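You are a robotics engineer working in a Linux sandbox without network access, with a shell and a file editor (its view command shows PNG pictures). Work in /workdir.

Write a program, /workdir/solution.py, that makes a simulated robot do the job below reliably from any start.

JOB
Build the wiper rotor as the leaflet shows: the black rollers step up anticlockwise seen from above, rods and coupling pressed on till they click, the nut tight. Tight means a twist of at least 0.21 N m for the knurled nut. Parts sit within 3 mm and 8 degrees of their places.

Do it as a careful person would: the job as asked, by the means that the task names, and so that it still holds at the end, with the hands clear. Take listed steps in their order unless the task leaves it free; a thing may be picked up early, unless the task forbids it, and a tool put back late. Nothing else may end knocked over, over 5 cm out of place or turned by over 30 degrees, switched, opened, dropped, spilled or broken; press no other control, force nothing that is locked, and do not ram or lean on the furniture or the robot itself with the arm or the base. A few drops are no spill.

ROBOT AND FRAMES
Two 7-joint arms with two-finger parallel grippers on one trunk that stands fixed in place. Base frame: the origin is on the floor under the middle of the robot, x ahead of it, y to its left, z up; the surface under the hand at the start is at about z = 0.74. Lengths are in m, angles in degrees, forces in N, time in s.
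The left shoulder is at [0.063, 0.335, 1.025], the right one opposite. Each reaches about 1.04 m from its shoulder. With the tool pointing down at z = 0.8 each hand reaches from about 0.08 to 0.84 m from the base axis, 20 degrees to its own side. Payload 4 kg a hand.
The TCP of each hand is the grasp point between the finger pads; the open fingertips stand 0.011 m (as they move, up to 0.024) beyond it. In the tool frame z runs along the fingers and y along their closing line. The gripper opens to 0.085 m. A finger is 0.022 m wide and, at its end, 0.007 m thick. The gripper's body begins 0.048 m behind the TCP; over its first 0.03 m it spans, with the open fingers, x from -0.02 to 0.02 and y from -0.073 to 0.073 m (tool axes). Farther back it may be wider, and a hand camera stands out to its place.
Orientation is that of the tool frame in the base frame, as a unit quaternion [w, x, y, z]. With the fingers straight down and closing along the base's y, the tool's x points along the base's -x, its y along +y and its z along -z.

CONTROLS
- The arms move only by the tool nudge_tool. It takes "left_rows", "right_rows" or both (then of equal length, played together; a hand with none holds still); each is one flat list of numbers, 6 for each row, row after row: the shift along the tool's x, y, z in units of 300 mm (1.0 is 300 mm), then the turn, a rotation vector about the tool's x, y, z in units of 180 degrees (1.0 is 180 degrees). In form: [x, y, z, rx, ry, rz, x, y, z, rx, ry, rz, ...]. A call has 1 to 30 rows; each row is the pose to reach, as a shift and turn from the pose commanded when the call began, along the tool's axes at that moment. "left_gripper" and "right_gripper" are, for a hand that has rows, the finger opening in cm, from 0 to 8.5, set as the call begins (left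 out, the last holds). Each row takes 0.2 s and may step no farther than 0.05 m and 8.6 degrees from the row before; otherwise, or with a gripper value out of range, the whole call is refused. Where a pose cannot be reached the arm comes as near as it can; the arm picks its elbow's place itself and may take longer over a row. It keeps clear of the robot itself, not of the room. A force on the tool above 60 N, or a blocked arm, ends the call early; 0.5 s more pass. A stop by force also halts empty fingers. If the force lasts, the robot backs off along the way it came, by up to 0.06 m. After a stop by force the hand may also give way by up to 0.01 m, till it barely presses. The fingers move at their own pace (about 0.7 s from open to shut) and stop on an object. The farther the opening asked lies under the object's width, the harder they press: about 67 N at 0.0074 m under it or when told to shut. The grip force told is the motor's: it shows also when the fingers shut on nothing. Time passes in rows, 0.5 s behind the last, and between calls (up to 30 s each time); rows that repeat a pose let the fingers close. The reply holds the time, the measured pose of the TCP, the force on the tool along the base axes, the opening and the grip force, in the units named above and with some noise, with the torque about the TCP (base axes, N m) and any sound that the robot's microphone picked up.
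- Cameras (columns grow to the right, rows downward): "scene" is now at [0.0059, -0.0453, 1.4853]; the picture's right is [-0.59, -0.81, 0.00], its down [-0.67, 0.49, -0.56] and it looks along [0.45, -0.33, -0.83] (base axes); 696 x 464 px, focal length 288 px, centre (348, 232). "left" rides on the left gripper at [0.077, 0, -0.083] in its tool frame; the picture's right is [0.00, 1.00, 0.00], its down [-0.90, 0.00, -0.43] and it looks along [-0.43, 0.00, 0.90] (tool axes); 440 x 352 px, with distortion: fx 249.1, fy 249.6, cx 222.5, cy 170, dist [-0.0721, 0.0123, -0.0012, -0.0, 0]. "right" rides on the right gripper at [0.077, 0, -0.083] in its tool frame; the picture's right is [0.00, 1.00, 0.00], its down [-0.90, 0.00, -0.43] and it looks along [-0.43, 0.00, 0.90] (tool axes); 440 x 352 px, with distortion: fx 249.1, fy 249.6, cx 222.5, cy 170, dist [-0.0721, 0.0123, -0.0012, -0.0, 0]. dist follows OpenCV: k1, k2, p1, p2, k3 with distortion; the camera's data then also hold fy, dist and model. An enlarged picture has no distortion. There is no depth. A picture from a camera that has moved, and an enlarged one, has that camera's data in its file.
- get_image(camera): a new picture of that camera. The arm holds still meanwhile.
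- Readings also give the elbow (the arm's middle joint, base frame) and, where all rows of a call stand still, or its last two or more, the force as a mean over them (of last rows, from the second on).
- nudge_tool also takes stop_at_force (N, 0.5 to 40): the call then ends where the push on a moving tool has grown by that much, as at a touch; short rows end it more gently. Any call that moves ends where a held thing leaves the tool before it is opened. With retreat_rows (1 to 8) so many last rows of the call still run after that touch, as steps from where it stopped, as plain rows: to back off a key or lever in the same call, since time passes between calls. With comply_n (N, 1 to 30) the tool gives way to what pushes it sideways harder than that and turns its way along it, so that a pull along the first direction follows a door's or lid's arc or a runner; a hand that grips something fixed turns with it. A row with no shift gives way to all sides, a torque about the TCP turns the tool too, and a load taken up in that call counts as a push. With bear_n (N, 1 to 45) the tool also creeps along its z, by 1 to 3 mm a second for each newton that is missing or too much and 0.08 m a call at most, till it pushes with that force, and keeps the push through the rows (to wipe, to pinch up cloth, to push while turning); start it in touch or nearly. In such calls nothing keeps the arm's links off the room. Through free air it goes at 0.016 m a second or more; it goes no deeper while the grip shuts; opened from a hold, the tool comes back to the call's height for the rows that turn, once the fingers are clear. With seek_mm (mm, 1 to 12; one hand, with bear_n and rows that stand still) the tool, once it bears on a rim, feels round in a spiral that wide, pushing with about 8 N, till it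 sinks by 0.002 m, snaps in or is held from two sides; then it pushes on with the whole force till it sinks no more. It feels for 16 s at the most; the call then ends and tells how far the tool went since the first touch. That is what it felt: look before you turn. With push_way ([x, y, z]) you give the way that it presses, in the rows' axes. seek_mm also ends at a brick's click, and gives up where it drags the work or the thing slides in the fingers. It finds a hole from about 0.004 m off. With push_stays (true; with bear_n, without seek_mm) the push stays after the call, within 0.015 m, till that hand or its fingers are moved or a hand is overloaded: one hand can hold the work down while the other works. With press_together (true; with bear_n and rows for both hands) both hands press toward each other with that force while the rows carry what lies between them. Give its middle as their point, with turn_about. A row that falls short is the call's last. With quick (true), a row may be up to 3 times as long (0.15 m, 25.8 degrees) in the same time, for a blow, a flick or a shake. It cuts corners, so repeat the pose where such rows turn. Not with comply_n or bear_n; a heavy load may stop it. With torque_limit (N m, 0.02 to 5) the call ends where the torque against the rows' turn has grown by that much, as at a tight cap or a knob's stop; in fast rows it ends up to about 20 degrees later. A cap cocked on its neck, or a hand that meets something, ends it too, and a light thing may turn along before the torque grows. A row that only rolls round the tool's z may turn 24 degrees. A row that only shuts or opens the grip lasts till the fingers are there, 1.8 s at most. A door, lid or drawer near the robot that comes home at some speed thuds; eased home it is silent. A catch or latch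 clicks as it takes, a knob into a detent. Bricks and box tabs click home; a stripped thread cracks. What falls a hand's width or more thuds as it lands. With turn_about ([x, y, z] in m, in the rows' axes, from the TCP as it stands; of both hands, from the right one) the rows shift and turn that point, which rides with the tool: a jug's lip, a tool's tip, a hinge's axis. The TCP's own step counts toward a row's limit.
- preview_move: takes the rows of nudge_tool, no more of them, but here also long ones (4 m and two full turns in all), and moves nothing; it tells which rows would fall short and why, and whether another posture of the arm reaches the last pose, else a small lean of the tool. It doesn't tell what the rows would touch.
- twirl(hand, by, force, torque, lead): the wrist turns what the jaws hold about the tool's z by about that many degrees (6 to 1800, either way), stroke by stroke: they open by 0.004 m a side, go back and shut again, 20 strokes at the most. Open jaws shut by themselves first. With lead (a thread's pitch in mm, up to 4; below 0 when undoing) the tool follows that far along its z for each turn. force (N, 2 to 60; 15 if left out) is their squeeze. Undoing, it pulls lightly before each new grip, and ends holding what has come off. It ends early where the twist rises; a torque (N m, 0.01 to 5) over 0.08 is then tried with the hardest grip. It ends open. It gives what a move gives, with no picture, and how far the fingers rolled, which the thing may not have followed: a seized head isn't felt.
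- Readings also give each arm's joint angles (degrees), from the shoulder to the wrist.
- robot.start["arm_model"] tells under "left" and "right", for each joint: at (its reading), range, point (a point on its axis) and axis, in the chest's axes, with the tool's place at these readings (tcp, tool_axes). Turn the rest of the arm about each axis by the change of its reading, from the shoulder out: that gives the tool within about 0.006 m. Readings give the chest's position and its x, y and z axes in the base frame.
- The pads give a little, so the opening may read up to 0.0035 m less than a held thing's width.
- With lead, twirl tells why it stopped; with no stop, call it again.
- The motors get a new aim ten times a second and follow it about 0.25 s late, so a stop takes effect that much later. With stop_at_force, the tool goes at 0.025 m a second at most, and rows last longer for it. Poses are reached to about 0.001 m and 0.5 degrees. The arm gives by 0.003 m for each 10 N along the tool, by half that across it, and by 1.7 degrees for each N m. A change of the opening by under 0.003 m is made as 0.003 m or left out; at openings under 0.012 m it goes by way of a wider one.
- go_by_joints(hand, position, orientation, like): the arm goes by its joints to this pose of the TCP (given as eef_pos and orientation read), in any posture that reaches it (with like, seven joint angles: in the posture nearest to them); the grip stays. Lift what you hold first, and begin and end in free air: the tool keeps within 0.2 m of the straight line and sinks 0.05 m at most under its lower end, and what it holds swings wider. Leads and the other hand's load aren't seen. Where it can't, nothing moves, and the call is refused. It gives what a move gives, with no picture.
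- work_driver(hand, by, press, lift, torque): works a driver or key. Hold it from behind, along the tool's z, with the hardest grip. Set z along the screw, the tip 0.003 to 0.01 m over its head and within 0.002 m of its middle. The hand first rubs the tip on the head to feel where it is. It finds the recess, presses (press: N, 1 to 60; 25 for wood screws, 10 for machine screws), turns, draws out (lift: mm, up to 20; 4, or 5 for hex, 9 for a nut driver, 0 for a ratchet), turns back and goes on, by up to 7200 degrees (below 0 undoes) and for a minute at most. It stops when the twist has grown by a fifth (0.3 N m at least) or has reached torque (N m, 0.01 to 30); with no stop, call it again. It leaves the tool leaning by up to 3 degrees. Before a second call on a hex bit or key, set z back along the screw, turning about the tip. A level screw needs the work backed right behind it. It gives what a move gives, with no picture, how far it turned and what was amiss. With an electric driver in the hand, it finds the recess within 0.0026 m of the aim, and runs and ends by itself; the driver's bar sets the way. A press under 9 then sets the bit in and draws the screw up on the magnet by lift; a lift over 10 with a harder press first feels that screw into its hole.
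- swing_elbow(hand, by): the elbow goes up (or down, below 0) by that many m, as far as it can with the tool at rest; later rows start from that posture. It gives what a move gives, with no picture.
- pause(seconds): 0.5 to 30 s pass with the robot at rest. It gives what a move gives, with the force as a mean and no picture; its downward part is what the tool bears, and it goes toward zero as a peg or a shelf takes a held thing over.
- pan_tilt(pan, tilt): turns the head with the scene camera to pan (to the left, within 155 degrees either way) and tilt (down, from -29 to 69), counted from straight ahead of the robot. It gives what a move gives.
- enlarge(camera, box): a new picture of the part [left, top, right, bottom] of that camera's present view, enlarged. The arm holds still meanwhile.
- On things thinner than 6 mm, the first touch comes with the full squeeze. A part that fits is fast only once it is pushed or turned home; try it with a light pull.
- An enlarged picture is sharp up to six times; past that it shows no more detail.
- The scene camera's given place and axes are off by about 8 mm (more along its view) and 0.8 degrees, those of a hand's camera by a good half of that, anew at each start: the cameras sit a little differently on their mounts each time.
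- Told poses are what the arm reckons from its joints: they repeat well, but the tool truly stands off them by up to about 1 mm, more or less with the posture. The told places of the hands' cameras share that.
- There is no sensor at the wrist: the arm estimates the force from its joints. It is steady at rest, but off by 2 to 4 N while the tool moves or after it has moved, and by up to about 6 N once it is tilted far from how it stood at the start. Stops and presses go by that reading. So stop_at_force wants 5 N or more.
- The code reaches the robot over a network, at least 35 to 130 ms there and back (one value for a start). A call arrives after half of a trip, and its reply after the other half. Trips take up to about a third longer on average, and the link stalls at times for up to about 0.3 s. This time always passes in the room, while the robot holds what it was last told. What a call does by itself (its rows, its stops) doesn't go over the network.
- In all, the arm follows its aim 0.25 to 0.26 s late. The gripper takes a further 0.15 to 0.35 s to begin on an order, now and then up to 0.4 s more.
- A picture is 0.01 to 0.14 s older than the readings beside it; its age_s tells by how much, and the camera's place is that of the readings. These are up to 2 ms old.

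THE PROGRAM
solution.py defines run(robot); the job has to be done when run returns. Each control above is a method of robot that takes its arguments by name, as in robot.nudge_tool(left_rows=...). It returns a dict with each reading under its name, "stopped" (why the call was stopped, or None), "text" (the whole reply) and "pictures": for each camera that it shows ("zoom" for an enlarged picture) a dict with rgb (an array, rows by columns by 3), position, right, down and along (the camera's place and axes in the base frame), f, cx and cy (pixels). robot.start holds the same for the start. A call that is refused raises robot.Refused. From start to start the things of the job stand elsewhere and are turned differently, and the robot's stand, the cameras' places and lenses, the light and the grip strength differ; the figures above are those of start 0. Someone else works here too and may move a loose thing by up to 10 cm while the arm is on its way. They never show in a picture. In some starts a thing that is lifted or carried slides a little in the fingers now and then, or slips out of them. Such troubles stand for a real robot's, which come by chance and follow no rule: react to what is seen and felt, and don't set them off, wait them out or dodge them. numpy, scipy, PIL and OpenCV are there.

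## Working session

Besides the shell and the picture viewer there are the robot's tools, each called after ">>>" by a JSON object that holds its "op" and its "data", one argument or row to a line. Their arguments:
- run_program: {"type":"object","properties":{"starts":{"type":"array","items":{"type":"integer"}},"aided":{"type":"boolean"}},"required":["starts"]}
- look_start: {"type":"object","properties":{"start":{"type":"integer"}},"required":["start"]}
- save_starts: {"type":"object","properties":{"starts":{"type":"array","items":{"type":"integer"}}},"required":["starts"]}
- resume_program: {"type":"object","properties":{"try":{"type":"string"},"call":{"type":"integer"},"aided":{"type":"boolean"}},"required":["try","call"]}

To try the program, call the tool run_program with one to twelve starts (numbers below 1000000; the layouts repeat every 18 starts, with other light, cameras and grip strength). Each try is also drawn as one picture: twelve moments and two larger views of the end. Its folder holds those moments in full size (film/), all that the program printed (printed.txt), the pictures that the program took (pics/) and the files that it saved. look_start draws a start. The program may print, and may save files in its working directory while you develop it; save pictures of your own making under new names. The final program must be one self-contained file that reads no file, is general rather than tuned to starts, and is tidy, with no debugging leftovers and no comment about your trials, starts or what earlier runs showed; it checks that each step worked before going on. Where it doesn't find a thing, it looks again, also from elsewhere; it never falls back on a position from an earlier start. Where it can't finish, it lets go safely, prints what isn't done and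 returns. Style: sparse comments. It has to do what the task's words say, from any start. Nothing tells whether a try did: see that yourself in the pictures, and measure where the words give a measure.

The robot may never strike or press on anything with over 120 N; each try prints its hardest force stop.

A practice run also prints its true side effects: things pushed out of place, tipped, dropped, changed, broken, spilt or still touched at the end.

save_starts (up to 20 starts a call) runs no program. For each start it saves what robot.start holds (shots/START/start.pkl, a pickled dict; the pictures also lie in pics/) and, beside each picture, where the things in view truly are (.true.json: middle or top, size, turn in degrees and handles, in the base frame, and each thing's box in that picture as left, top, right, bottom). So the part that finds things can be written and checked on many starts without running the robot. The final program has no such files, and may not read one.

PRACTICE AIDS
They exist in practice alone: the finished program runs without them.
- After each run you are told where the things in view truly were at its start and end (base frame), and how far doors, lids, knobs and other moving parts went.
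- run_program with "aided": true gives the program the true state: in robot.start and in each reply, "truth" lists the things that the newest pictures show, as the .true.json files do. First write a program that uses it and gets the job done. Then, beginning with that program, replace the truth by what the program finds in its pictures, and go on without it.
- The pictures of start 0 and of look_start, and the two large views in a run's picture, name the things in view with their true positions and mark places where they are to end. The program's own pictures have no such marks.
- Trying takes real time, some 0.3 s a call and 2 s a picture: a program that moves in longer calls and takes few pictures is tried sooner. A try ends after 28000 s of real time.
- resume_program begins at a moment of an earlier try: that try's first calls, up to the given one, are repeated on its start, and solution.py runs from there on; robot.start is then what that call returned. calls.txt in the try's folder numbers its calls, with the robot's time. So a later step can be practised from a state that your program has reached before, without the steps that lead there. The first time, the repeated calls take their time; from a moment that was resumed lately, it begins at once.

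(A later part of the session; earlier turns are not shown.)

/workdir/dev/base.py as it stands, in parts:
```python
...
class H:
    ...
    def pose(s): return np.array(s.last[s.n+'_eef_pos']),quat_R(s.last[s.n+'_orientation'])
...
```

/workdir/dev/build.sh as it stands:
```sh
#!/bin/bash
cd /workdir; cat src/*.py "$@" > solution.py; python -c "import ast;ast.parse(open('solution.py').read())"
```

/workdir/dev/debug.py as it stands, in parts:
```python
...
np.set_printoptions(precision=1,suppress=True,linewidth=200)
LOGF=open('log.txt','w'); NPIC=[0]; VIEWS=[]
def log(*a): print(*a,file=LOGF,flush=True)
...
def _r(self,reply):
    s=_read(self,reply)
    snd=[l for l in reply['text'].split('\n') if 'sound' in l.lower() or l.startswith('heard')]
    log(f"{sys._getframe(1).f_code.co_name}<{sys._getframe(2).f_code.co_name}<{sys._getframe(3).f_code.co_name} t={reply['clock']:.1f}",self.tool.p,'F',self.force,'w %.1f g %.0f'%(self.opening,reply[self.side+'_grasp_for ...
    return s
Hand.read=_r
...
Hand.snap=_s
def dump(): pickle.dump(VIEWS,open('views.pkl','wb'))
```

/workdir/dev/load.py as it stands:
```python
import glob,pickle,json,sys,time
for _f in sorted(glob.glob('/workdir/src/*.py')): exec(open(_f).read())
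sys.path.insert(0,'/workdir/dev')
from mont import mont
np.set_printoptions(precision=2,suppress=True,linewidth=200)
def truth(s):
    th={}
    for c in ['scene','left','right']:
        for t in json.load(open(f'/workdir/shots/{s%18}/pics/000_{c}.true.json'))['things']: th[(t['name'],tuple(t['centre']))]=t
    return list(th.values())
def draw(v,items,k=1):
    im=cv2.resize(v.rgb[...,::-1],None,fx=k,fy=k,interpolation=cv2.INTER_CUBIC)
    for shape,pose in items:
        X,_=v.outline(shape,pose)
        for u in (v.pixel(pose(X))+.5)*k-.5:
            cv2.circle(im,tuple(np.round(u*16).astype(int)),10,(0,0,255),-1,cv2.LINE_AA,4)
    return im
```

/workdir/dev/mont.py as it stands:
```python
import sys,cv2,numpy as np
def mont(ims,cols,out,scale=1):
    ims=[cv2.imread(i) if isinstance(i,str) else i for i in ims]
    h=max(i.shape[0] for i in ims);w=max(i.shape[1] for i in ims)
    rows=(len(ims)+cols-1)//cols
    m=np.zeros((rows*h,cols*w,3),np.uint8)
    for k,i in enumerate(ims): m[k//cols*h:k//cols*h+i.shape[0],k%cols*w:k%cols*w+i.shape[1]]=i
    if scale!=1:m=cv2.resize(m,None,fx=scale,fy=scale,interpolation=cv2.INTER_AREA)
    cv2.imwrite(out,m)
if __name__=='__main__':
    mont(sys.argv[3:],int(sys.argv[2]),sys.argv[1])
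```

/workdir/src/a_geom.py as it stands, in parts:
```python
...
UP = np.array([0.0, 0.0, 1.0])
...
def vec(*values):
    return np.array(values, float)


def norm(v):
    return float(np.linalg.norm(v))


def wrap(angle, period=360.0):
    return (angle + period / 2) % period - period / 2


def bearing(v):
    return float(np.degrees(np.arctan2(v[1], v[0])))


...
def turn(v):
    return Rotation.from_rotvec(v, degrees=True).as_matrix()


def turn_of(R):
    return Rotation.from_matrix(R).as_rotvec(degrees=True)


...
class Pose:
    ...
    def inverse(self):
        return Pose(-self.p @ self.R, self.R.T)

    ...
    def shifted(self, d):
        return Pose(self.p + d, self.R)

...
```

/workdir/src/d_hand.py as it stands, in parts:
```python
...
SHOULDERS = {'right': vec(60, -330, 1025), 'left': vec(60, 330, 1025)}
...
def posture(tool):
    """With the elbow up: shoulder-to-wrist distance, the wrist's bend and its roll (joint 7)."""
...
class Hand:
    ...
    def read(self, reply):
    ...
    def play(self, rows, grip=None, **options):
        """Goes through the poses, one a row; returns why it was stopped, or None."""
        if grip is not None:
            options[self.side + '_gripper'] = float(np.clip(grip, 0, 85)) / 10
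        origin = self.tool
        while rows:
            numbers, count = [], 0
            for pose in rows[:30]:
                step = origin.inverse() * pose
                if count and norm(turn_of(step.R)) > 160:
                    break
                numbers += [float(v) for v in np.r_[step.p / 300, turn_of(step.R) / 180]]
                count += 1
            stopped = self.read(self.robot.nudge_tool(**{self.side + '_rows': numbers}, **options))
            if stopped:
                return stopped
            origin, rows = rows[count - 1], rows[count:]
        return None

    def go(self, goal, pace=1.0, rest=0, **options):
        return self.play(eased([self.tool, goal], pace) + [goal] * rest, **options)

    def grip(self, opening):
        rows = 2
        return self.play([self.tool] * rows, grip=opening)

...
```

View /workdir/pics/a.png

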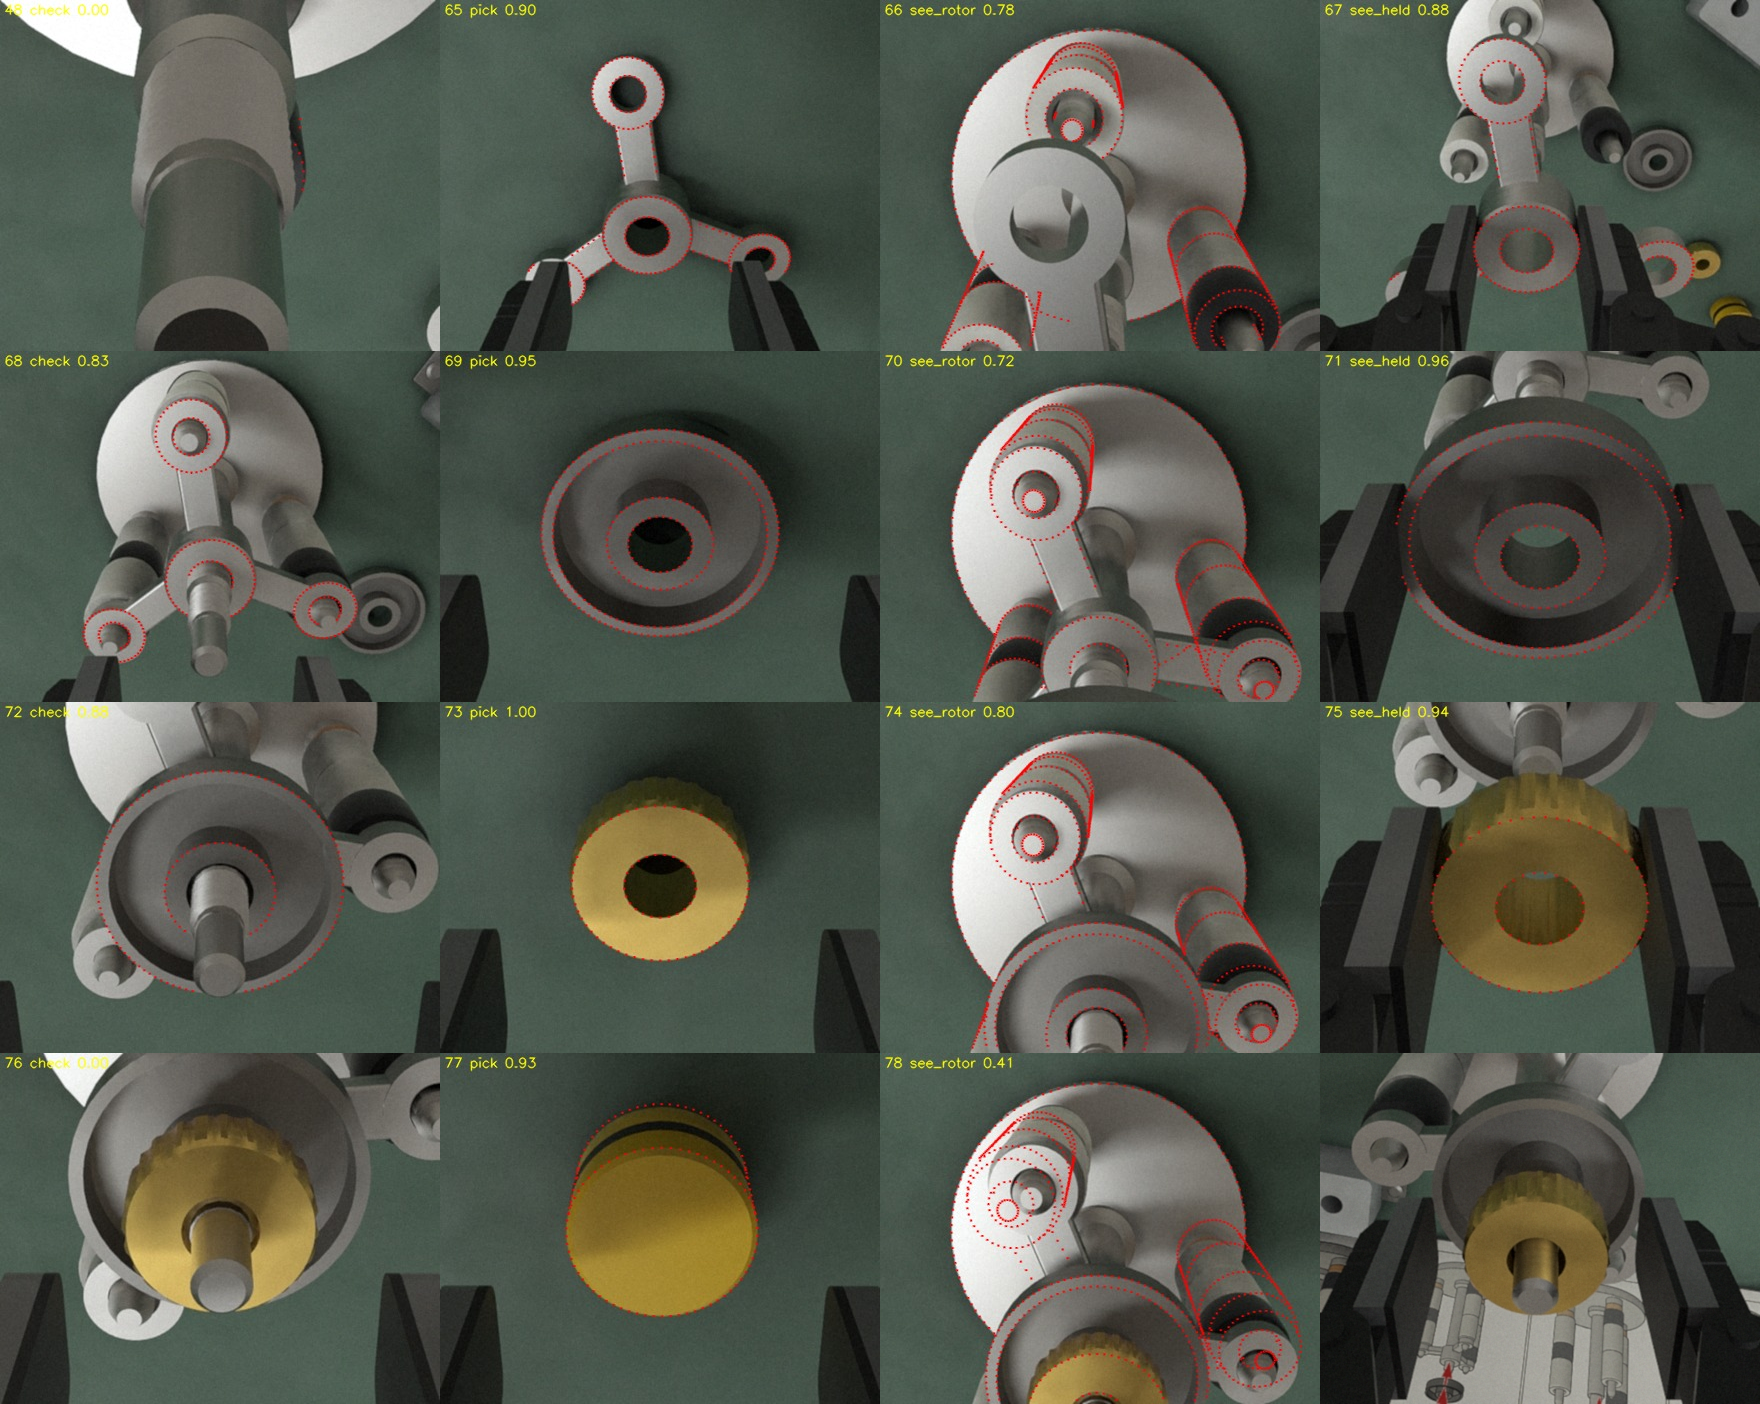

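```bash
cd /workdir
grep -n -B2 -A3 " 449.4 s" runs/009_start2/calls.txt; grep "^trim" runs/009_start2/log.txt | cut -c1-60
cat > dev/e6.py <<'EOF'
def run(robot):
  try:
    H=Hand(robot,'right');np.set_printoptions(precision=2)
    log([t for t in robot.start.get('truth',[]) if 'nut' in str(t)],H.joints)
    axis=H.tool.p.copy();z0=axis[2]
    def about(pose,a,dz=0): 
        R=turn(UP*a);return Pose(axis+R@(pose.p-axis)+UP*dz,R@pose.R)
    def tq():
        H.read(robot.pause(seconds=1));return H.torque[2]
    def truth():
        r=robot.enlarge(camera='right',box=[150,120,300,240]);log([t for t in r.get('truth',[]) if 'nut' in t['name'] or 'rotor' in t['name']])
    yaw=lambda:bearing(H.tool.R[:,1])
    truth()
    done=False
    for k in range(10):
        H.play([H.tool]*2,grip=42)
        back=150-H.joints[6] if False else H.joints[6]+140
        H.play([about(H.tool,a) for a in np.linspace(0,back,int(abs(back)/22)+2)[1:]])
        H.grip(0);t0=tq();log('joint7',H.joints[6],'t0',t0,'down',z0-H.tool.p[2])
        if z0-H.tool.p[2]<8:
            H.play([about(H.tool,a,a*1.75/360) for a in np.linspace(0,-280,15)[1:]],bear_n=10,torque_limit=0.4)
            log('T',H.torque[2],tq(),H.joints[6])
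        else:
            for j in range(14):
                s=H.play([about(H.tool,a,a*1.75/360) for a in np.linspace(0,-20,5)[1:]],bear_n=15,torque_limit=0.3,push_stays=True)
                t=tq();log('T',t,'j7',H.joints[6],'down',z0-H.tool.p[2])
                if abs(t-t0)>0.3: truth()
                if abs(t-t0)>1.0: done=True;break
        truth()
        if done: break
    for j in range(12):
        H.play([about(H.tool,a) for a in np.linspace(0,4,3)[1:]],bear_n=15,push_stays=True);log('undo T',tq(),H.joints[6])
    truth()
  except Exception: log(traceback.format_exc())
EOF
dev/build.sh dev/debug.py dev/e6.py
```

```text
270-270 446.0 s enlarge
271-271 447.2 s nudge_tool
272:272 449.4 s nudge_tool
273-273 514.9 s twirl
274-274 515.0 s enlarge
275-275 575.7 s twirl
trim [ 0.4  2.2 -2.5 -0.1  0.  -0.1] [('guide rod', array([ 
```

>>> {"op": "resume_program", "data": {
  "try": "009_start2",
  "call": 272,
  "aided": true
}}

```text
start 2: the program ran to its end; ended at 480 s after 18 calls; force stops 1, the hardest at 60 N; side effects: rotor dish is still touched; picture: runs/010_start2/film.png
truly, at the start (base frame, m): rotor shaft middle [0.565, -0.095, 0.836], turned 12.0 degrees; thrust ring middle [0.391, -0.033, 0.744], turned 34.0 degrees; short roller middle [0.495, 0.098, 0.75], turned -29.0 degrees; long roller middle [0.547, 0.068, 0.758], turned 123.0 degrees; long roller middle [0.299, -0.385, 0.758], turned -51.0 degrees; thrust ring middle [0.641, 0.018, 0.744], turned 24.0 degrees; long roller middle [0.277, 0.014, 0.758], turned -105.0 degrees; short roller middle [0.375, 0.084, 0.75], turned -72.0 degrees; long roller middle [0.279, -0.054, 0.758], turned -1.0 degrees; thrust ring middle [0.311, 0.077, 0.744], turned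 -13.0 degrees; long roller middle [0.348, 0.159, 0.758], turned 2.0 degrees; long roller middle [0.296, -0.208, 0.758], turned 21.0 degrees; short roller middle [0.378, -0.372, 0.75], turned 13.0 degrees; top spider middle [0.401, -0.13, 0.75], turned 118.0 degrees; distributor dish middle [0.558, -0.223, 0.747], turned 10.0 degrees; guide rod middle [0.675, -0.185, 0.807], turned -90.0 degrees
truly, at the end (base frame, m): rotor shaft middle [0.561, -0.09, 0.836], turned 13.0 degrees; thrust ring middle [0.518, -0.077, 0.764], turned -8.0 degrees; short roller middle [0.571, -0.131, 0.851], turned 4.0 degrees; long roller middle [0.52, -0.078, 0.843], turned 96.0 degrees; long roller middle [0.57, -0.132, 0.823], turned -89.0 degrees; thrust ring middle [0.572, -0.133, 0.765], turned 92.0 degrees; long roller middle [0.52, -0.077, 0.787], turned -155.0 degrees; short roller middle [0.593, -0.059, 0.779], turned -109.0 degrees; long roller middle [0.571, -0.132, 0.787], turned 29.0 degrees; thrust ring middle [0.594, -0.059, 0.765], turned -33.0 degrees; long roller middle [0.593, -0.06, 0.843], turned -34.0 degrees; long roller middle [0.594, -0.06, 0.807], turned 27.0 degrees; short roller middle [0.52, -0.078, 0.815], turned 5.0 degrees; top spider middle [0.57, -0.082, 0.873], turned 134.0 degrees; distributor dish middle [0.562, -0.09, 0.89], turned 13.0 degrees; guide rod middle [0.593, -0.059, 0.812], turned -57.0 degrees
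```

```bash
cd /workdir; d=$(ls -d runs/01* | tail -1); echo $d; grep -v -E "^(tq|play<grip)" $d/log.txt | cut -c1-330 | head -120
```

```text
runs/010_start2
__init__<run<<module> t=449.4 [565.1 -94.5 933.4] F [-0.6  0.  -0.3] w 31.3 g 50 3 (right hand): the force on the tool changed by as much as 
[] [23.  38.5 -3.7 72.4  2.7 68.7 -4.2]
[{'name': 'rotor shaft', 'centre': [0.566, -0.094, 0.836], 'size': [0.12, 0.12, 0.192], 'yaw': 12.0, 'tilt': 0, 'foot_top_z': [0.74, 0.932]}]
play<run<<module> t=451.0 [565.2 -94.5 933.4] F [-0.3  0.4 -0.3] w 42.0 g 0 
play<run<<module> t=453.6 [565.2 -94.3 934.2] F [-0.3  1.6 -1.3] w 42.0 g 0 
joint7 100.7 t0 -0.04 down -0.5
play<run<<module> t=461.6 [566.8 -94.7 932.3] F [-0.5 -1.9 12.3] w 31.5 g 50 
play<run<<module> t=465.4 [565.2 -95.3 931.6] F [-4.3 -2.2  9.9] w 31.5 g 50 
T -0.04 -0.04 -145.0
[{'name': 'rotor shaft', 'centre': [0.566, -0.094, 0.836], 'size': [0.12, 0.12, 0.192], 'yaw': 12.0, 'tilt': 0, 'foot_top_z': [0.74, 0.932]}]
play<run<<module> t=469.0 [565.2 -95.3 931.7] F [-1.3  0.8 -0.3] w 42.4 g 0 
play<run<<module> t=469.8 [564.9 -94.  925. ] F [-0.1 -0.1 -1.1] w 42.4 g 0 
joint7 -149.5 t0 0.07 down 7.7999999999999545
play<run<<module> t=476.0 [555.8 -88.8 917.2] F [-3.1  2.1  0.4] w 31.5 g 50 4 (right hand): the force on the tool passed its limit at 60
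T -0.14 -0.2 -176.7
[{'name': 'rotor shaft', 'centre': [0.561, -0.09, 0.836], 'size': [0.12, 0.12, 0.192], 'yaw': 13.0, 'tilt': 0, 'foot_top_z': [0.74, 0.932]}]
play<run<<module> t=479.6 [555.8 -88.7 917.5] F [0.2 0.1 0.1] w 42.4 g 0 
Traceback (most recent call last):
  File "solution.py", line 1086, in run
    H.play([about(H.tool,a) for a in np.linspace(0,back,int(abs(back)/22)+2)[1:]])
    ~~~~~~^^^^^^^^^^^^^^^^^^^^^^^^^^^^^^^^^^^^^^^^^^^^^^^^^^^^^^^^^^^^^^^^^^^^^^^^
  File "solution.py", line 630, in play
    stopped = self.read(self.robot.nudge_tool(**{self.side + '_rows': numbers}, **options))
                        ~~~~~~~~~~~~~~~~~~~~~^^^^^^^^^^^^^^^^^^^^^^^^^^^^^^^^^^^^^^^^^^^^^
Refused: row 1 steps farther than a row can; nothing moved
```

```bash
cd /workdir; cat > dev/e6.py <<'EOF'
def run(robot):
  try:
    H=Hand(robot,'right');np.set_printoptions(precision=2)
    axis=H.tool.p.copy();z0=axis[2];R0=H.tool.R;j0=H.joints[6]
    def at(j,z): return Pose((axis[0],axis[1],z),turn(UP*(j-j0))@R0)
    def tq():
        H.read(robot.pause(seconds=1));return H.torque[2]
    def truth():
        r=robot.enlarge(camera='right',box=[150,120,300,240]);log([(t['name'],t['centre'],t['yaw']) for t in r.get('truth',[]) if 'nut' in t['name'] or 'rotor' in t['name']])
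    def roll(a,b,za,zb,step=22,**k):
        n=int(abs(a-b)/step)+2
        return H.play([at(j,z) for j,z in zip(np.linspace(a,b,n)[1:],np.linspace(za,zb,n)[1:])],**k)
    j,z=j0,z0;turned=0
    for k in range(7):
        H.grip(42);roll(j,130,z,z);H.grip(0)
        roll(130,-130,z,z-1.75*260/360);j=-130;z-=1.75*260/360;turned+=260
        log('turned',turned,'T',H.torque,'j7',H.joints[6],'down',z0-H.tool.p[2])
    truth()
    done=False
    for k in range(3):
        H.grip(42);roll(j,130,z,z);H.grip(0);j=130;t0=tq()
        H.play([H.tool.shifted(-UP*d) for d in (2,4,6,8)]);log('t0',t0,tq())
        while j>-130:
            s=roll(j,j-20,z,z-.1,step=5,torque_limit=0.35);j=H.joints[6];z-=.1
            t=tq();log('T',t,'j7',H.joints[6],'down',z0-H.tool.p[2],H.force)
            if abs(t-t0)>0.3: truth()
            if abs(t-t0)>1.0: done=True;break
        if done: break
        H.play([H.tool.shifted(UP*d) for d in (2,4,6,8)])
    for i in range(12):
        roll(H.joints[6],H.joints[6]+4,H.tool.p[2],H.tool.p[2],step=2);log('undo T',tq(),H.joints[6])
    truth()
  except Exception: log(traceback.format_exc())
EOF
dev/build.sh dev/debug.py dev/e6.py
```

```text
(no output)
```

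>>> {"op": "resume_program", "data": {
  "try": "009_start2",
  "call": 272,
  "aided": true
}}

```text
start 2: the program ran to its end; ended at 556 s after 52 calls; force stops 0; side effects: rotor nut is still touched; picture: runs/011_start2/film.png
truly, at the start (base frame, m): rotor shaft middle [0.565, -0.095, 0.836], turned 12.0 degrees; thrust ring middle [0.391, -0.033, 0.744], turned 34.0 degrees; short roller middle [0.495, 0.098, 0.75], turned -29.0 degrees; long roller middle [0.547, 0.068, 0.758], turned 123.0 degrees; long roller middle [0.299, -0.385, 0.758], turned -51.0 degrees; thrust ring middle [0.641, 0.018, 0.744], turned 24.0 degrees; long roller middle [0.277, 0.014, 0.758], turned -105.0 degrees; short roller middle [0.375, 0.084, 0.75], turned -72.0 degrees; long roller middle [0.279, -0.054, 0.758], turned -1.0 degrees; thrust ring middle [0.311, 0.077, 0.744], turned -13.0 degrees; long roller middle [0.348, 0.159, 0.758], turned 2.0 degrees; long roller middle [0.296, -0.208, 0.758], turned 21.0 degrees; short roller middle [0.378, -0.372, 0.75], turned 13.0 degrees; top spider middle [0.401, -0.13, 0.75], turned 118.0 degrees; distributor dish middle [0.558, -0.223, 0.747], turned 10.0 degrees; guide rod middle [0.675, -0.185, 0.807], turned -90.0 degrees
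truly, at the end (base frame, m): rotor shaft middle [0.566, -0.095, 0.836], turned 12.0 degrees; thrust ring middle [0.523, -0.081, 0.764], turned -9.0 degrees; short roller middle [0.575, -0.137, 0.851], turned 2.0 degrees; long roller middle [0.524, -0.081, 0.843], turned 95.0 degrees; long roller middle [0.574, -0.138, 0.823], turned -90.0 degrees; long roller middle [0.525, -0.081, 0.787], turned -156.0 degrees; short roller middle [0.598, -0.064, 0.779], turned -110.0 degrees; long roller middle [0.574, -0.137, 0.787], turned 28.0 degrees; thrust ring middle [0.599, -0.065, 0.764], turned -34.0 degrees; long roller middle [0.598, -0.065, 0.843], turned -35.0 degrees; long roller middle [0.599, -0.065, 0.807], turned 26.0 degrees; short roller middle [0.524, -0.082, 0.815], turned 3.0 degrees; top spider middle [0.574, -0.087, 0.873], turned 133.0 degrees; distributor dish middle [0.565, -0.095, 0.89], turned 12.0 degrees; guide rod middle [0.598, -0.065, 0.812], turned -58.0 degrees; guide rod middle [0.524, -0.081, 0.812], turned 33.0 degrees
```

```bash
cd /workdir; d=$(ls -d runs/01* | tail -1); echo $d; grep -v -E "^(tq|play<grip)" $d/log.txt | grep -v -E "^play.* g [0-9]+ $" | cut -c1-230 | head -120
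```

```text
runs/011_start2
__init__<run<<module> t=449.4 [565.1 -94.5 933.4] F [-0.6  0.  -0.3] w 31.3 g 50 3 (right hand): the force on the tool changed by as much as 
turned 260 T [0.   0.2  0.17] j7 -90.7 down 1.0
turned 520 T [ 0.01 -0.24  0.02] j7 -91.8 down 2.6000000000000227
turned 780 T [ 0.05 -0.24  0.01] j7 -91.8 down 3.6000000000000227
turned 1040 T [ 0.13 -0.22 -0.13] j7 -91.9 down 5.199999999999932
turned 1300 T [ 0.09 -0.27  0.1 ] j7 -91.5 down 6.899999999999977
turned 1560 T [ 0.02 -0.28  0.16] j7 -91.9 down 7.5
turned 1820 T [ 0.25  0.02 -0.02] j7 -91.7 down 9.499999999999886
[('rotor shaft', [0.566, -0.095, 0.836], 12.0)]
t0 0.03 0.0
T -0.05 j7 76.9 down 9.299999999999955 [-2.7 -2.3 12.5]
Traceback (most recent call last):
  File "solution.py", line 1092, in run
    s=roll(j,j-20,z,z-.1,step=5,torque_limit=0.35);j=H.joints[6];z-=.1
  File "solution.py", line 1080, in roll
    return H.play([at(j,z) for j,z in zip(np.linspace(a,b,n)[1:],np.linspace(za,zb,n)[1:])],**k)
           ~~~~~~^^^^^^^^^^^^^^^^^^^^^^^^^^^^^^^^^^^^^^^^^^^^^^^^^^^^^^^^^^^^^^^^^^^^^^^^^^^^^^^
  File "solution.py", line 630, in play
    stopped = self.read(self.robot.nudge_tool(**{self.side + '_rows': numbers}, **options))
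                        ~~~~~~~~~~~~~~~~~~~~~^^^^^^^^^^^^^^^^^^^^^^^^^^^^^^^^^^^^^^^^^^^^^
Refused: row 1 steps farther than a row can; nothing moved
```

```bash
cd /workdir; python - <<'EOF'
s=open('src/d_hand.py').read()
a=s.index("        origin = self.tool\n"); b=s.index("    def go(self")
s=s[:a]+'''        origin = self.tool
        for first in range(0, len(rows), 30):
            numbers, last = [], np.zeros(3)
            for pose in rows[first:first + 30]:
                step = origin.inverse() * pose
                short = turn_of(step.R)
                last = min(short, short * (1 - 360 / max(norm(short), 1e-6)), key=lambda v: norm(v - last))
                numbers += [float(v) for v in np.r_[step.p / 300, last / 180]]
            stopped = self.read(self.robot.nudge_tool(**{self.side + '_rows': numbers}, **options))
            if stopped:
                return stopped
            origin = pose
        return None

'''+s[b:]
open('src/d_hand.py','w').write(s)
s=open('dev/debug.py').read()
s=s.replace("""(s or '')[15:75],*snd)""","""(s or '')[15:75],*snd)
    if self.side=='right': JOINTS.append(np.r_[self.tool.p,self.tool.R.ravel(),self.joints,1000*vec(*reply['right_elbow'])])""").replace("VIEWS=[]","VIEWS=[]; JOINTS=[]").replace("def dump(): ","def dump(): np.save('joints.npy',np.array(JOINTS));")
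open('dev/debug.py','w').write(s)
EOF
cat > dev/e6.py <<'EOF'
def run(robot):
  try:
    H=Hand(robot,'right');np.set_printoptions(precision=2)
    axis=H.tool.p.copy();z0=axis[2];R0=H.tool.R
    def at(j,z): return Pose((axis[0],axis[1],z),turn(UP*j)@R0)
    def ang(near): return near+wrap(bearing(H.tool.R[:,1])-bearing(R0[:,1])-near)
    def tq():
        H.read(robot.pause(seconds=0.6));return H.torque[2]
    def truth():
        r=robot.enlarge(camera='right',box=[150,120,300,240]);log([(t['name'],t['centre'],t['yaw']) for t in r.get('truth',[]) if 'nut' in t['name'] or 'rotor' in t['name']])
    def roll(a,b,za,zb,step=22,**k):
        n=int(abs(a-b)/step)+2
        return H.play([at(j,z) for j,z in zip(np.linspace(a,b,n)[1:],np.linspace(za,zb,n)[1:])],**k)
    j,z=0,z0;turned=0
    for k in range(6):
        H.grip(42);roll(j,160,z,z);H.grip(0)
        roll(160,-160,z,z-1.75*320/360);j=-160;z-=1.75*320/360;turned+=320
        log('turned',turned,'T',H.torque,'j',H.joints,'down',z0-H.tool.p[2])
    H.grip(42);roll(j,160,z,z);H.grip(0);j=160;t0=tq()
    H.play([H.tool.shifted(-UP*d) for d in (4,8,12)]);log('t0',t0,tq())
    z=H.tool.p[2]
    s=roll(160,-80,z,z-1.2,step=8,torque_limit=0.3);j=ang(40);log('stop',s,j,H.torque,tq(),tq(),H.force);truth()
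    for i in range(25):
        z=H.tool.p[2];roll(ang(j),ang(j)-4,z,z,step=2.1);j=ang(j)
        t=tq();log('T',t,'ang %.1f'%j,'down %.1f'%(z0-H.tool.p[2]),H.force)
        if i%4==3: truth()
        if abs(t-t0)>1.2: break
    truth()
    for i in range(10):
        z=H.tool.p[2];roll(ang(j),ang(j)+3,z,z,step=2.1);j=ang(j);log('undo T',tq(),'ang %.1f'%j)
    truth()
  except Exception: log(traceback.format_exc())
  dump()
EOF
dev/build.sh dev/debug.py dev/e6.py
```

```text
(no output)
```

>>> {"op": "resume_program", "data": {
  "try": "009_start2",
  "call": 272,
  "aided": true
}}

```text
start 2: the program ran to its end; ended at 635 s after 113 calls; force stops 0; side effects: rotor dish is still touched; rotor nut is still touched; picture: runs/012_start2/film.png
truly, at the start (base frame, m): rotor shaft middle [0.565, -0.095, 0.836], turned 12.0 degrees; thrust ring middle [0.391, -0.033, 0.744], turned 34.0 degrees; short roller middle [0.495, 0.098, 0.75], turned -29.0 degrees; long roller middle [0.547, 0.068, 0.758], turned 123.0 degrees; long roller middle [0.299, -0.385, 0.758], turned -51.0 degrees; thrust ring middle [0.641, 0.018, 0.744], turned 24.0 degrees; long roller middle [0.277, 0.014, 0.758], turned -105.0 degrees; short roller middle [0.375, 0.084, 0.75], turned -72.0 degrees; long roller middle [0.279, -0.054, 0.758], turned -1.0 degrees; thrust ring middle [0.311, 0.077, 0.744], turned -13.0 degrees; long roller middle [0.348, 0.159, 0.758], turned 2.0 degrees; long roller middle [0.296, -0.208, 0.758], turned 21.0 degrees; short roller middle [0.378, -0.372, 0.75], turned 13.0 degrees; top spider middle [0.401, -0.13, 0.75], turned 118.0 degrees; distributor dish middle [0.558, -0.223, 0.747], turned 10.0 degrees; guide rod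 middle [0.675, -0.185, 0.807], turned -90.0 degrees
truly, at the end (base frame, m): rotor shaft middle [0.564, -0.093, 0.836], turned -11.0 degrees; thrust ring middle [0.53, -0.065, 0.765], turned -32.0 degrees; short roller middle [0.556, -0.136, 0.851], turned -21.0 degrees; long roller middle [0.531, -0.065, 0.843], turned 72.0 degrees; long roller middle [0.555, -0.137, 0.823], turned -114.0 degrees; long roller middle [0.532, -0.065, 0.787], turned -179.0 degrees; short roller middle [0.605, -0.078, 0.779], turned -133.0 degrees; long roller middle [0.555, -0.136, 0.787], turned 5.0 degrees; thrust ring middle [0.606, -0.079, 0.765], turned -57.0 degrees; short roller middle [0.531, -0.066, 0.815], turned -20.0 degrees; top spider middle [0.575, -0.09, 0.873], turned 110.0 degrees; distributor dish middle [0.564, -0.093, 0.89], turned -13.0 degrees; guide rod middle [0.531, -0.065, 0.812], turned 9.0 degrees; guide rod middle [0.556, -0.137, 0.812], turned -161.0 degrees; knurled nut middle [0.564, -0.094, 0.905], turned 155.0 degrees; drive coupling middle [0.472, -0.392, 0.751], turned -144.0 degrees
```

```bash
cd /workdir; d=$(ls -d runs/01* | tail -1); echo $d; grep -v -E "^(tq|play<grip)" $d/log.txt | grep -v -E "^play.* g [0-9]+ $" | cut -c1-230 | head -120
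```

```text
runs/012_start2
__init__<run<<module> t=449.4 [565.1 -94.5 933.4] F [-0.6  0.  -0.3] w 31.3 g 50 3 (right hand): the force on the tool changed by as much as 
turned 320 T [-0.12 -0.18  0.  ] j [  55.3   51.7   67.    72.9  -46.5   84.1 -130.5] down 1.6000000000000227
turned 640 T [ 0.09 -0.15  0.06] j [  57.3   56.1   75.8   72.8  -53.1   88.8 -126.9] down 3.199999999999932
turned 960 T [ 0.   -0.08 -0.03] j [  57.2   55.1   74.    73.5  -51.9   87.2 -127.1] down 4.899999999999977
turned 1280 T [0.03 0.02 0.14] j [  55.    51.2   65.2   73.5  -45.4   82.5 -131. ] down 6.7000000000000455
turned 1600 T [ 0.06 -0.22 -0.05] j [  55.4   51.9   66.4   73.8  -46.4   82.8 -130.3] down 8.299999999999955
turned 1920 T [0.12 0.18 0.1 ] j [  54.9   51.1   64.5   73.9  -45.1   81.8 -131.1] down 9.399999999999977
t0 0.07 0.04
stop None -79.9618363380739 [0.01 0.18 0.08] 0.06 0.06 [-3.2 -2.9 13. ]
[('rotor shaft', [0.566, -0.094, 0.836], 12.0)]
T 0.11 ang -84.1 down 12.2 [-1.8 -3.5 13.5]
T 0.14 ang -88.2 down 12.9 [-2.3 -3.1 13.9]
T 0.27 ang -92.0 down 13.7 [ 0.9 -1.1 11.3]
T 0.26 ang -95.9 down 14.0 [ 1.5 -1.5 12.4]
[('rotor shaft', [0.566, -0.094, 0.836], 12.0)]
T 0.18 ang -99.7 down 14.1 [ 2.2 -0.1 12.4]
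T 0.26 ang -103.3 down 14.2 [5.3 1.1 9.1]
T 0.14 ang -107.5 down 14.3 [5.3 2.7 8.5]
T 0.33 ang -111.0 down 14.5 [4.7 1.  8.8]
[('rotor shaft', [0.565, -0.095, 0.836], 11.0)]
T 0.31 ang -114.8 down 14.6 [ 2.4 -1.1  8.8]
T 0.42 ang -118.9 down 15.0 [ 0.9 -1.3  8.7]
T 0.42 ang -123.3 down 15.5 [-1.2 -1.1  8.6]
T 0.29 ang -127.4 down 16.0 [-3.2  0.1  8.7]
[('rotor shaft', [0.564, -0.095, 0.836], 9.0)]
T 0.41 ang -131.4 down 16.2 [-3.9  0.3  6.7]
T 0.26 ang -135.6 down 16.4 [-3.8  2.3  6.6]
T 0.21 ang -139.4 down 16.5 [-5.9  2.6  7.6]
T 0.45 ang -143.4 down 16.9 [-6.   2.5  7.8]
[('rotor shaft', [0.564, -0.095, 0.836], 9.0), ('knurled nut', [0.564, -0.095, 0.905], 163.0)]
T 0.27 ang -147.2 down 16.9 [-6.1  3.2  8.7]
T 0.31 ang -151.1 down 17.1 [-1.   3.3  5.3]
T 0.23 ang -155.2 down 17.3 [2.  0.5 6.2]
T 0.37 ang -159.2 down 17.0 [ 1.2 -1.8  6.4]
[('rotor shaft', [0.564, -0.097, 0.836], 1.0), ('knurled nut', [0.564, -0.097, 0.905], 151.0)]
T 0.27 ang -163.6 down 17.4 [-1.9 -2.4  7.6]
T 0.47 ang -167.1 down 17.6 [-2.5 -0.5  8.1]
T 0.4 ang -170.9 down 17.7 [-1.   0.2  6.7]
T 0.32 ang -175.4 down 18.0 [ 1.4 -0.3  5.1]
[('rotor shaft', [0.565, -0.095, 0.836], -12.0), ('knurled nut', [0.565, -0.095, 0.905], 136.0)]
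T 0.37 ang -179.2 down 17.8 [-0.9  0.3  6. ]
[('rotor shaft', [0.564, -0.096, 0.836], -16.0), ('knurled nut', [0.564, -0.096, 0.905], 133.0)]
undo T -0.09 ang -177.4
undo T -0.14 ang -174.7
undo T -0.36 ang -172.0
undo T -0.27 ang -169.3
undo T -0.2 ang -166.0
undo T -0.18 ang -163.1
undo T -0.32 ang -160.2
undo T -0.21 ang -157.2
undo T -0.24 ang -153.8
undo T -0.31 ang -150.3
[('rotor shaft', [0.564, -0.093, 0.836], -11.0)]
```

```bash
cd /workdir
python - <<'EOF'
exec(open('dev/load.py').read())
J=np.load('runs/012_start2/joints.npy')
last=None
for r in J[:32]:
    t=Pose(r[:3],r[3:12].reshape(3,3));s=posture(t)
    w=t.p-309.5*t.R[:,2]-SHOULDERS['right'];e=r[19:22]-SHOULDERS['right'];a=w/norm(w);rad=e-a*(e@a);side=np.cross(UP,a);side/=norm(side)
    print(round(s[2]),r[12:19],r[19:22],round(norm(rad)),'swing',round(np.degrees(np.arcsin(rad@side/norm(rad)))))
EOF
grep -m3 "grip<pick" runs/009_start4/log.txt; grep -c "left the" runs/009_*/log.txt
```

```text
-2 [23.  38.5 -3.7 72.4  2.7 68.7 -4.2] [ 303.  -232.9 1353.8] 211 swing -4
-3 [23.  38.5 -3.7 72.4  2.7 68.7 -4.2] [ 303.  -232.9 1353.8] 211 swing -4
159 [ -4.4  57.2 -71.3  69.3  51.8  86.5 124.6] [ 408.9 -367.  1258.2] 208 swing -59
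158 [ -4.3  57.  -71.1  69.6  52.   86.3 124.3] [ 408.  -366.1 1258.9] 209 swing -59
-162 [  55.3   51.7   67.    72.9  -46.5   84.1 -130.5] [ 258.1  -61.  1281.1] 208 swing 50
-162 [  55.4   51.7   67.    73.   -46.4   84.  -130.5] [ 257.   -61.1 1280.8] 208 swing 50
159 [ -5.3  60.  -77.   70.   57.   89.2 122.3] [ 419.1 -373.9 1240.1] 209 swing -65
159 [ -5.2  60.  -76.7  69.9  56.8  89.2 122.2] [ 419.1 -373.  1241. ] 210 swing -64
-162 [  57.3   56.1   75.8   72.8  -53.1   88.8 -126.9] [ 258.9  -38.9 1254. ] 208 swing 60
-163 [  57.3   56.1   75.7   72.8  -53.    88.8 -126.9] [ 259.1  -39.1 1255. ] 208 swing 59
159 [ -4.3  56.7 -69.9  70.1  51.2  85.3 124.9] [ 407.  -366.  1261.2] 210 swing -58
158 [ -4.2  56.7 -69.8  70.1  51.1  85.3 124.9] [ 407.  -364.8 1261. ] 209 swing -57
-162 [  57.2   55.1   74.    73.5  -51.9   87.2 -127.1] [ 256.9  -42.1 1260.1] 211 swing 58
-162 [  57.1   55.1   73.9   73.5  -51.8   87.1 -127.2] [ 257.1  -43.1 1261.1] 211 swing 57
159 [ -3.   54.4 -64.8  70.1  47.2  82.7 127.2] [ 397.9 -356.9 1274.2] 209 swing -52
158 [ -3.   54.4 -64.5  70.   47.1  82.7 126.8] [ 397.9 -356.9 1274.2] 210 swing -52
-162 [  55.    51.2   65.2   73.5  -45.4   82.5 -131. ] [ 258.   -64.  1284.2] 211 swing 49
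-163 [  55.    51.2   65.1   73.2  -45.1   82.7 -131.3] [ 256.9  -64.  1284.1] 210 swing 49
158 [ -4.4  58.  -71.7  70.1  53.2  86.2 123.9] [ 412.  -367.1 1252.9] 210 swing -60
158 [ -4.4  57.9 -71.6  70.2  53.1  86.2 123.8] [ 412.  -367.1 1252.9] 210 swing -60
-162 [  55.4   51.9   66.4   73.8  -46.4   82.8 -130.3] [ 258.1  -60.1 1280. ] 211 swing 50
-162 [  55.3   51.8   66.3   73.7  -46.3   82.9 -130.4] [ 257.8  -59.9 1281.1] 211 swing 50
159 [ -3.3  54.8 -65.   70.4  47.6  82.5 126.9] [ 399.  -358.9 1271.9] 210 swing -53
158 [ -3.2  54.8 -64.9  70.4  47.5  82.6 126.9] [ 399.  -358.  1272.1] 210 swing -53
-162 [  54.9   51.1   64.5   73.9  -45.1   81.8 -131.1] [ 258.1  -64.1 1283.9] 211 swing 48
-162 [  54.9   51.    64.3   74.   -44.9   81.7 -130.9] [ 257.   -64.9 1285.1] 212 swing 48
158 [ -4.8  59.2 -73.9  70.5  55.2  87.1 122.3] [ 415.9 -369.9 1245.2] 210 swing -62
158 [ -4.8  59.2 -73.8  70.6  55.1  87.  122.4] [ 416.1 -370.  1246. ] 211 swing -62
158 [ -4.8  59.2 -73.8  70.6  55.1  87.  122.5] [ 416.1 -370.  1246. ] 211 swing -62
158 [ -4.9  59.  -73.6  70.9  55.2  86.6 122.2] [ 414.9 -369.8 1247.1] 211 swing -61
158 [ -4.9  59.  -73.6  70.9  55.2  86.6 122.2] [ 414.9 -369.8 1247.1] 211 swing -61
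-75 [ 13.2  41.7 -22.7  72.1  16.3  69.3 -85.8] [ 332.  -272.  1341.1] 213 swing -17
play<grip<pick t=53.7 [ 726.  -353.8  867.1] F [-1.  -0.2  0.6] w 9.9 g 39 
play<grip<pick t=76.8 [ 726.5 -294.2  866.8] F [-0.5 -0.4  1. ] w 9.9 g 39 
play<grip<pick t=100.6 [ 723.2 -234.4  868.1] F [-0.6 -0.6  0. ] w 9.7 g 39 
runs/009_start2/log.txt:0
runs/009_start4/log.txt:0
runs/009_start5/log.txt:0
```

```bash
cd /workdir; python dev/mont.py pics/a.png 2 shots/2/pics/000_scene.png shots/15/pics/000_scene.png runs/012_start2/film/03*.png runs/012_start2/film/05*.png; ls runs/012_start2/film
```

```text
00_447s.png
01_475s.png
02_475s.png
03_503s.png
04_531s.png
05_531s.png
06_559s.png
07_559s.png
08_589s.png
09_621s.png
10_621s.png
11_635s.png
```

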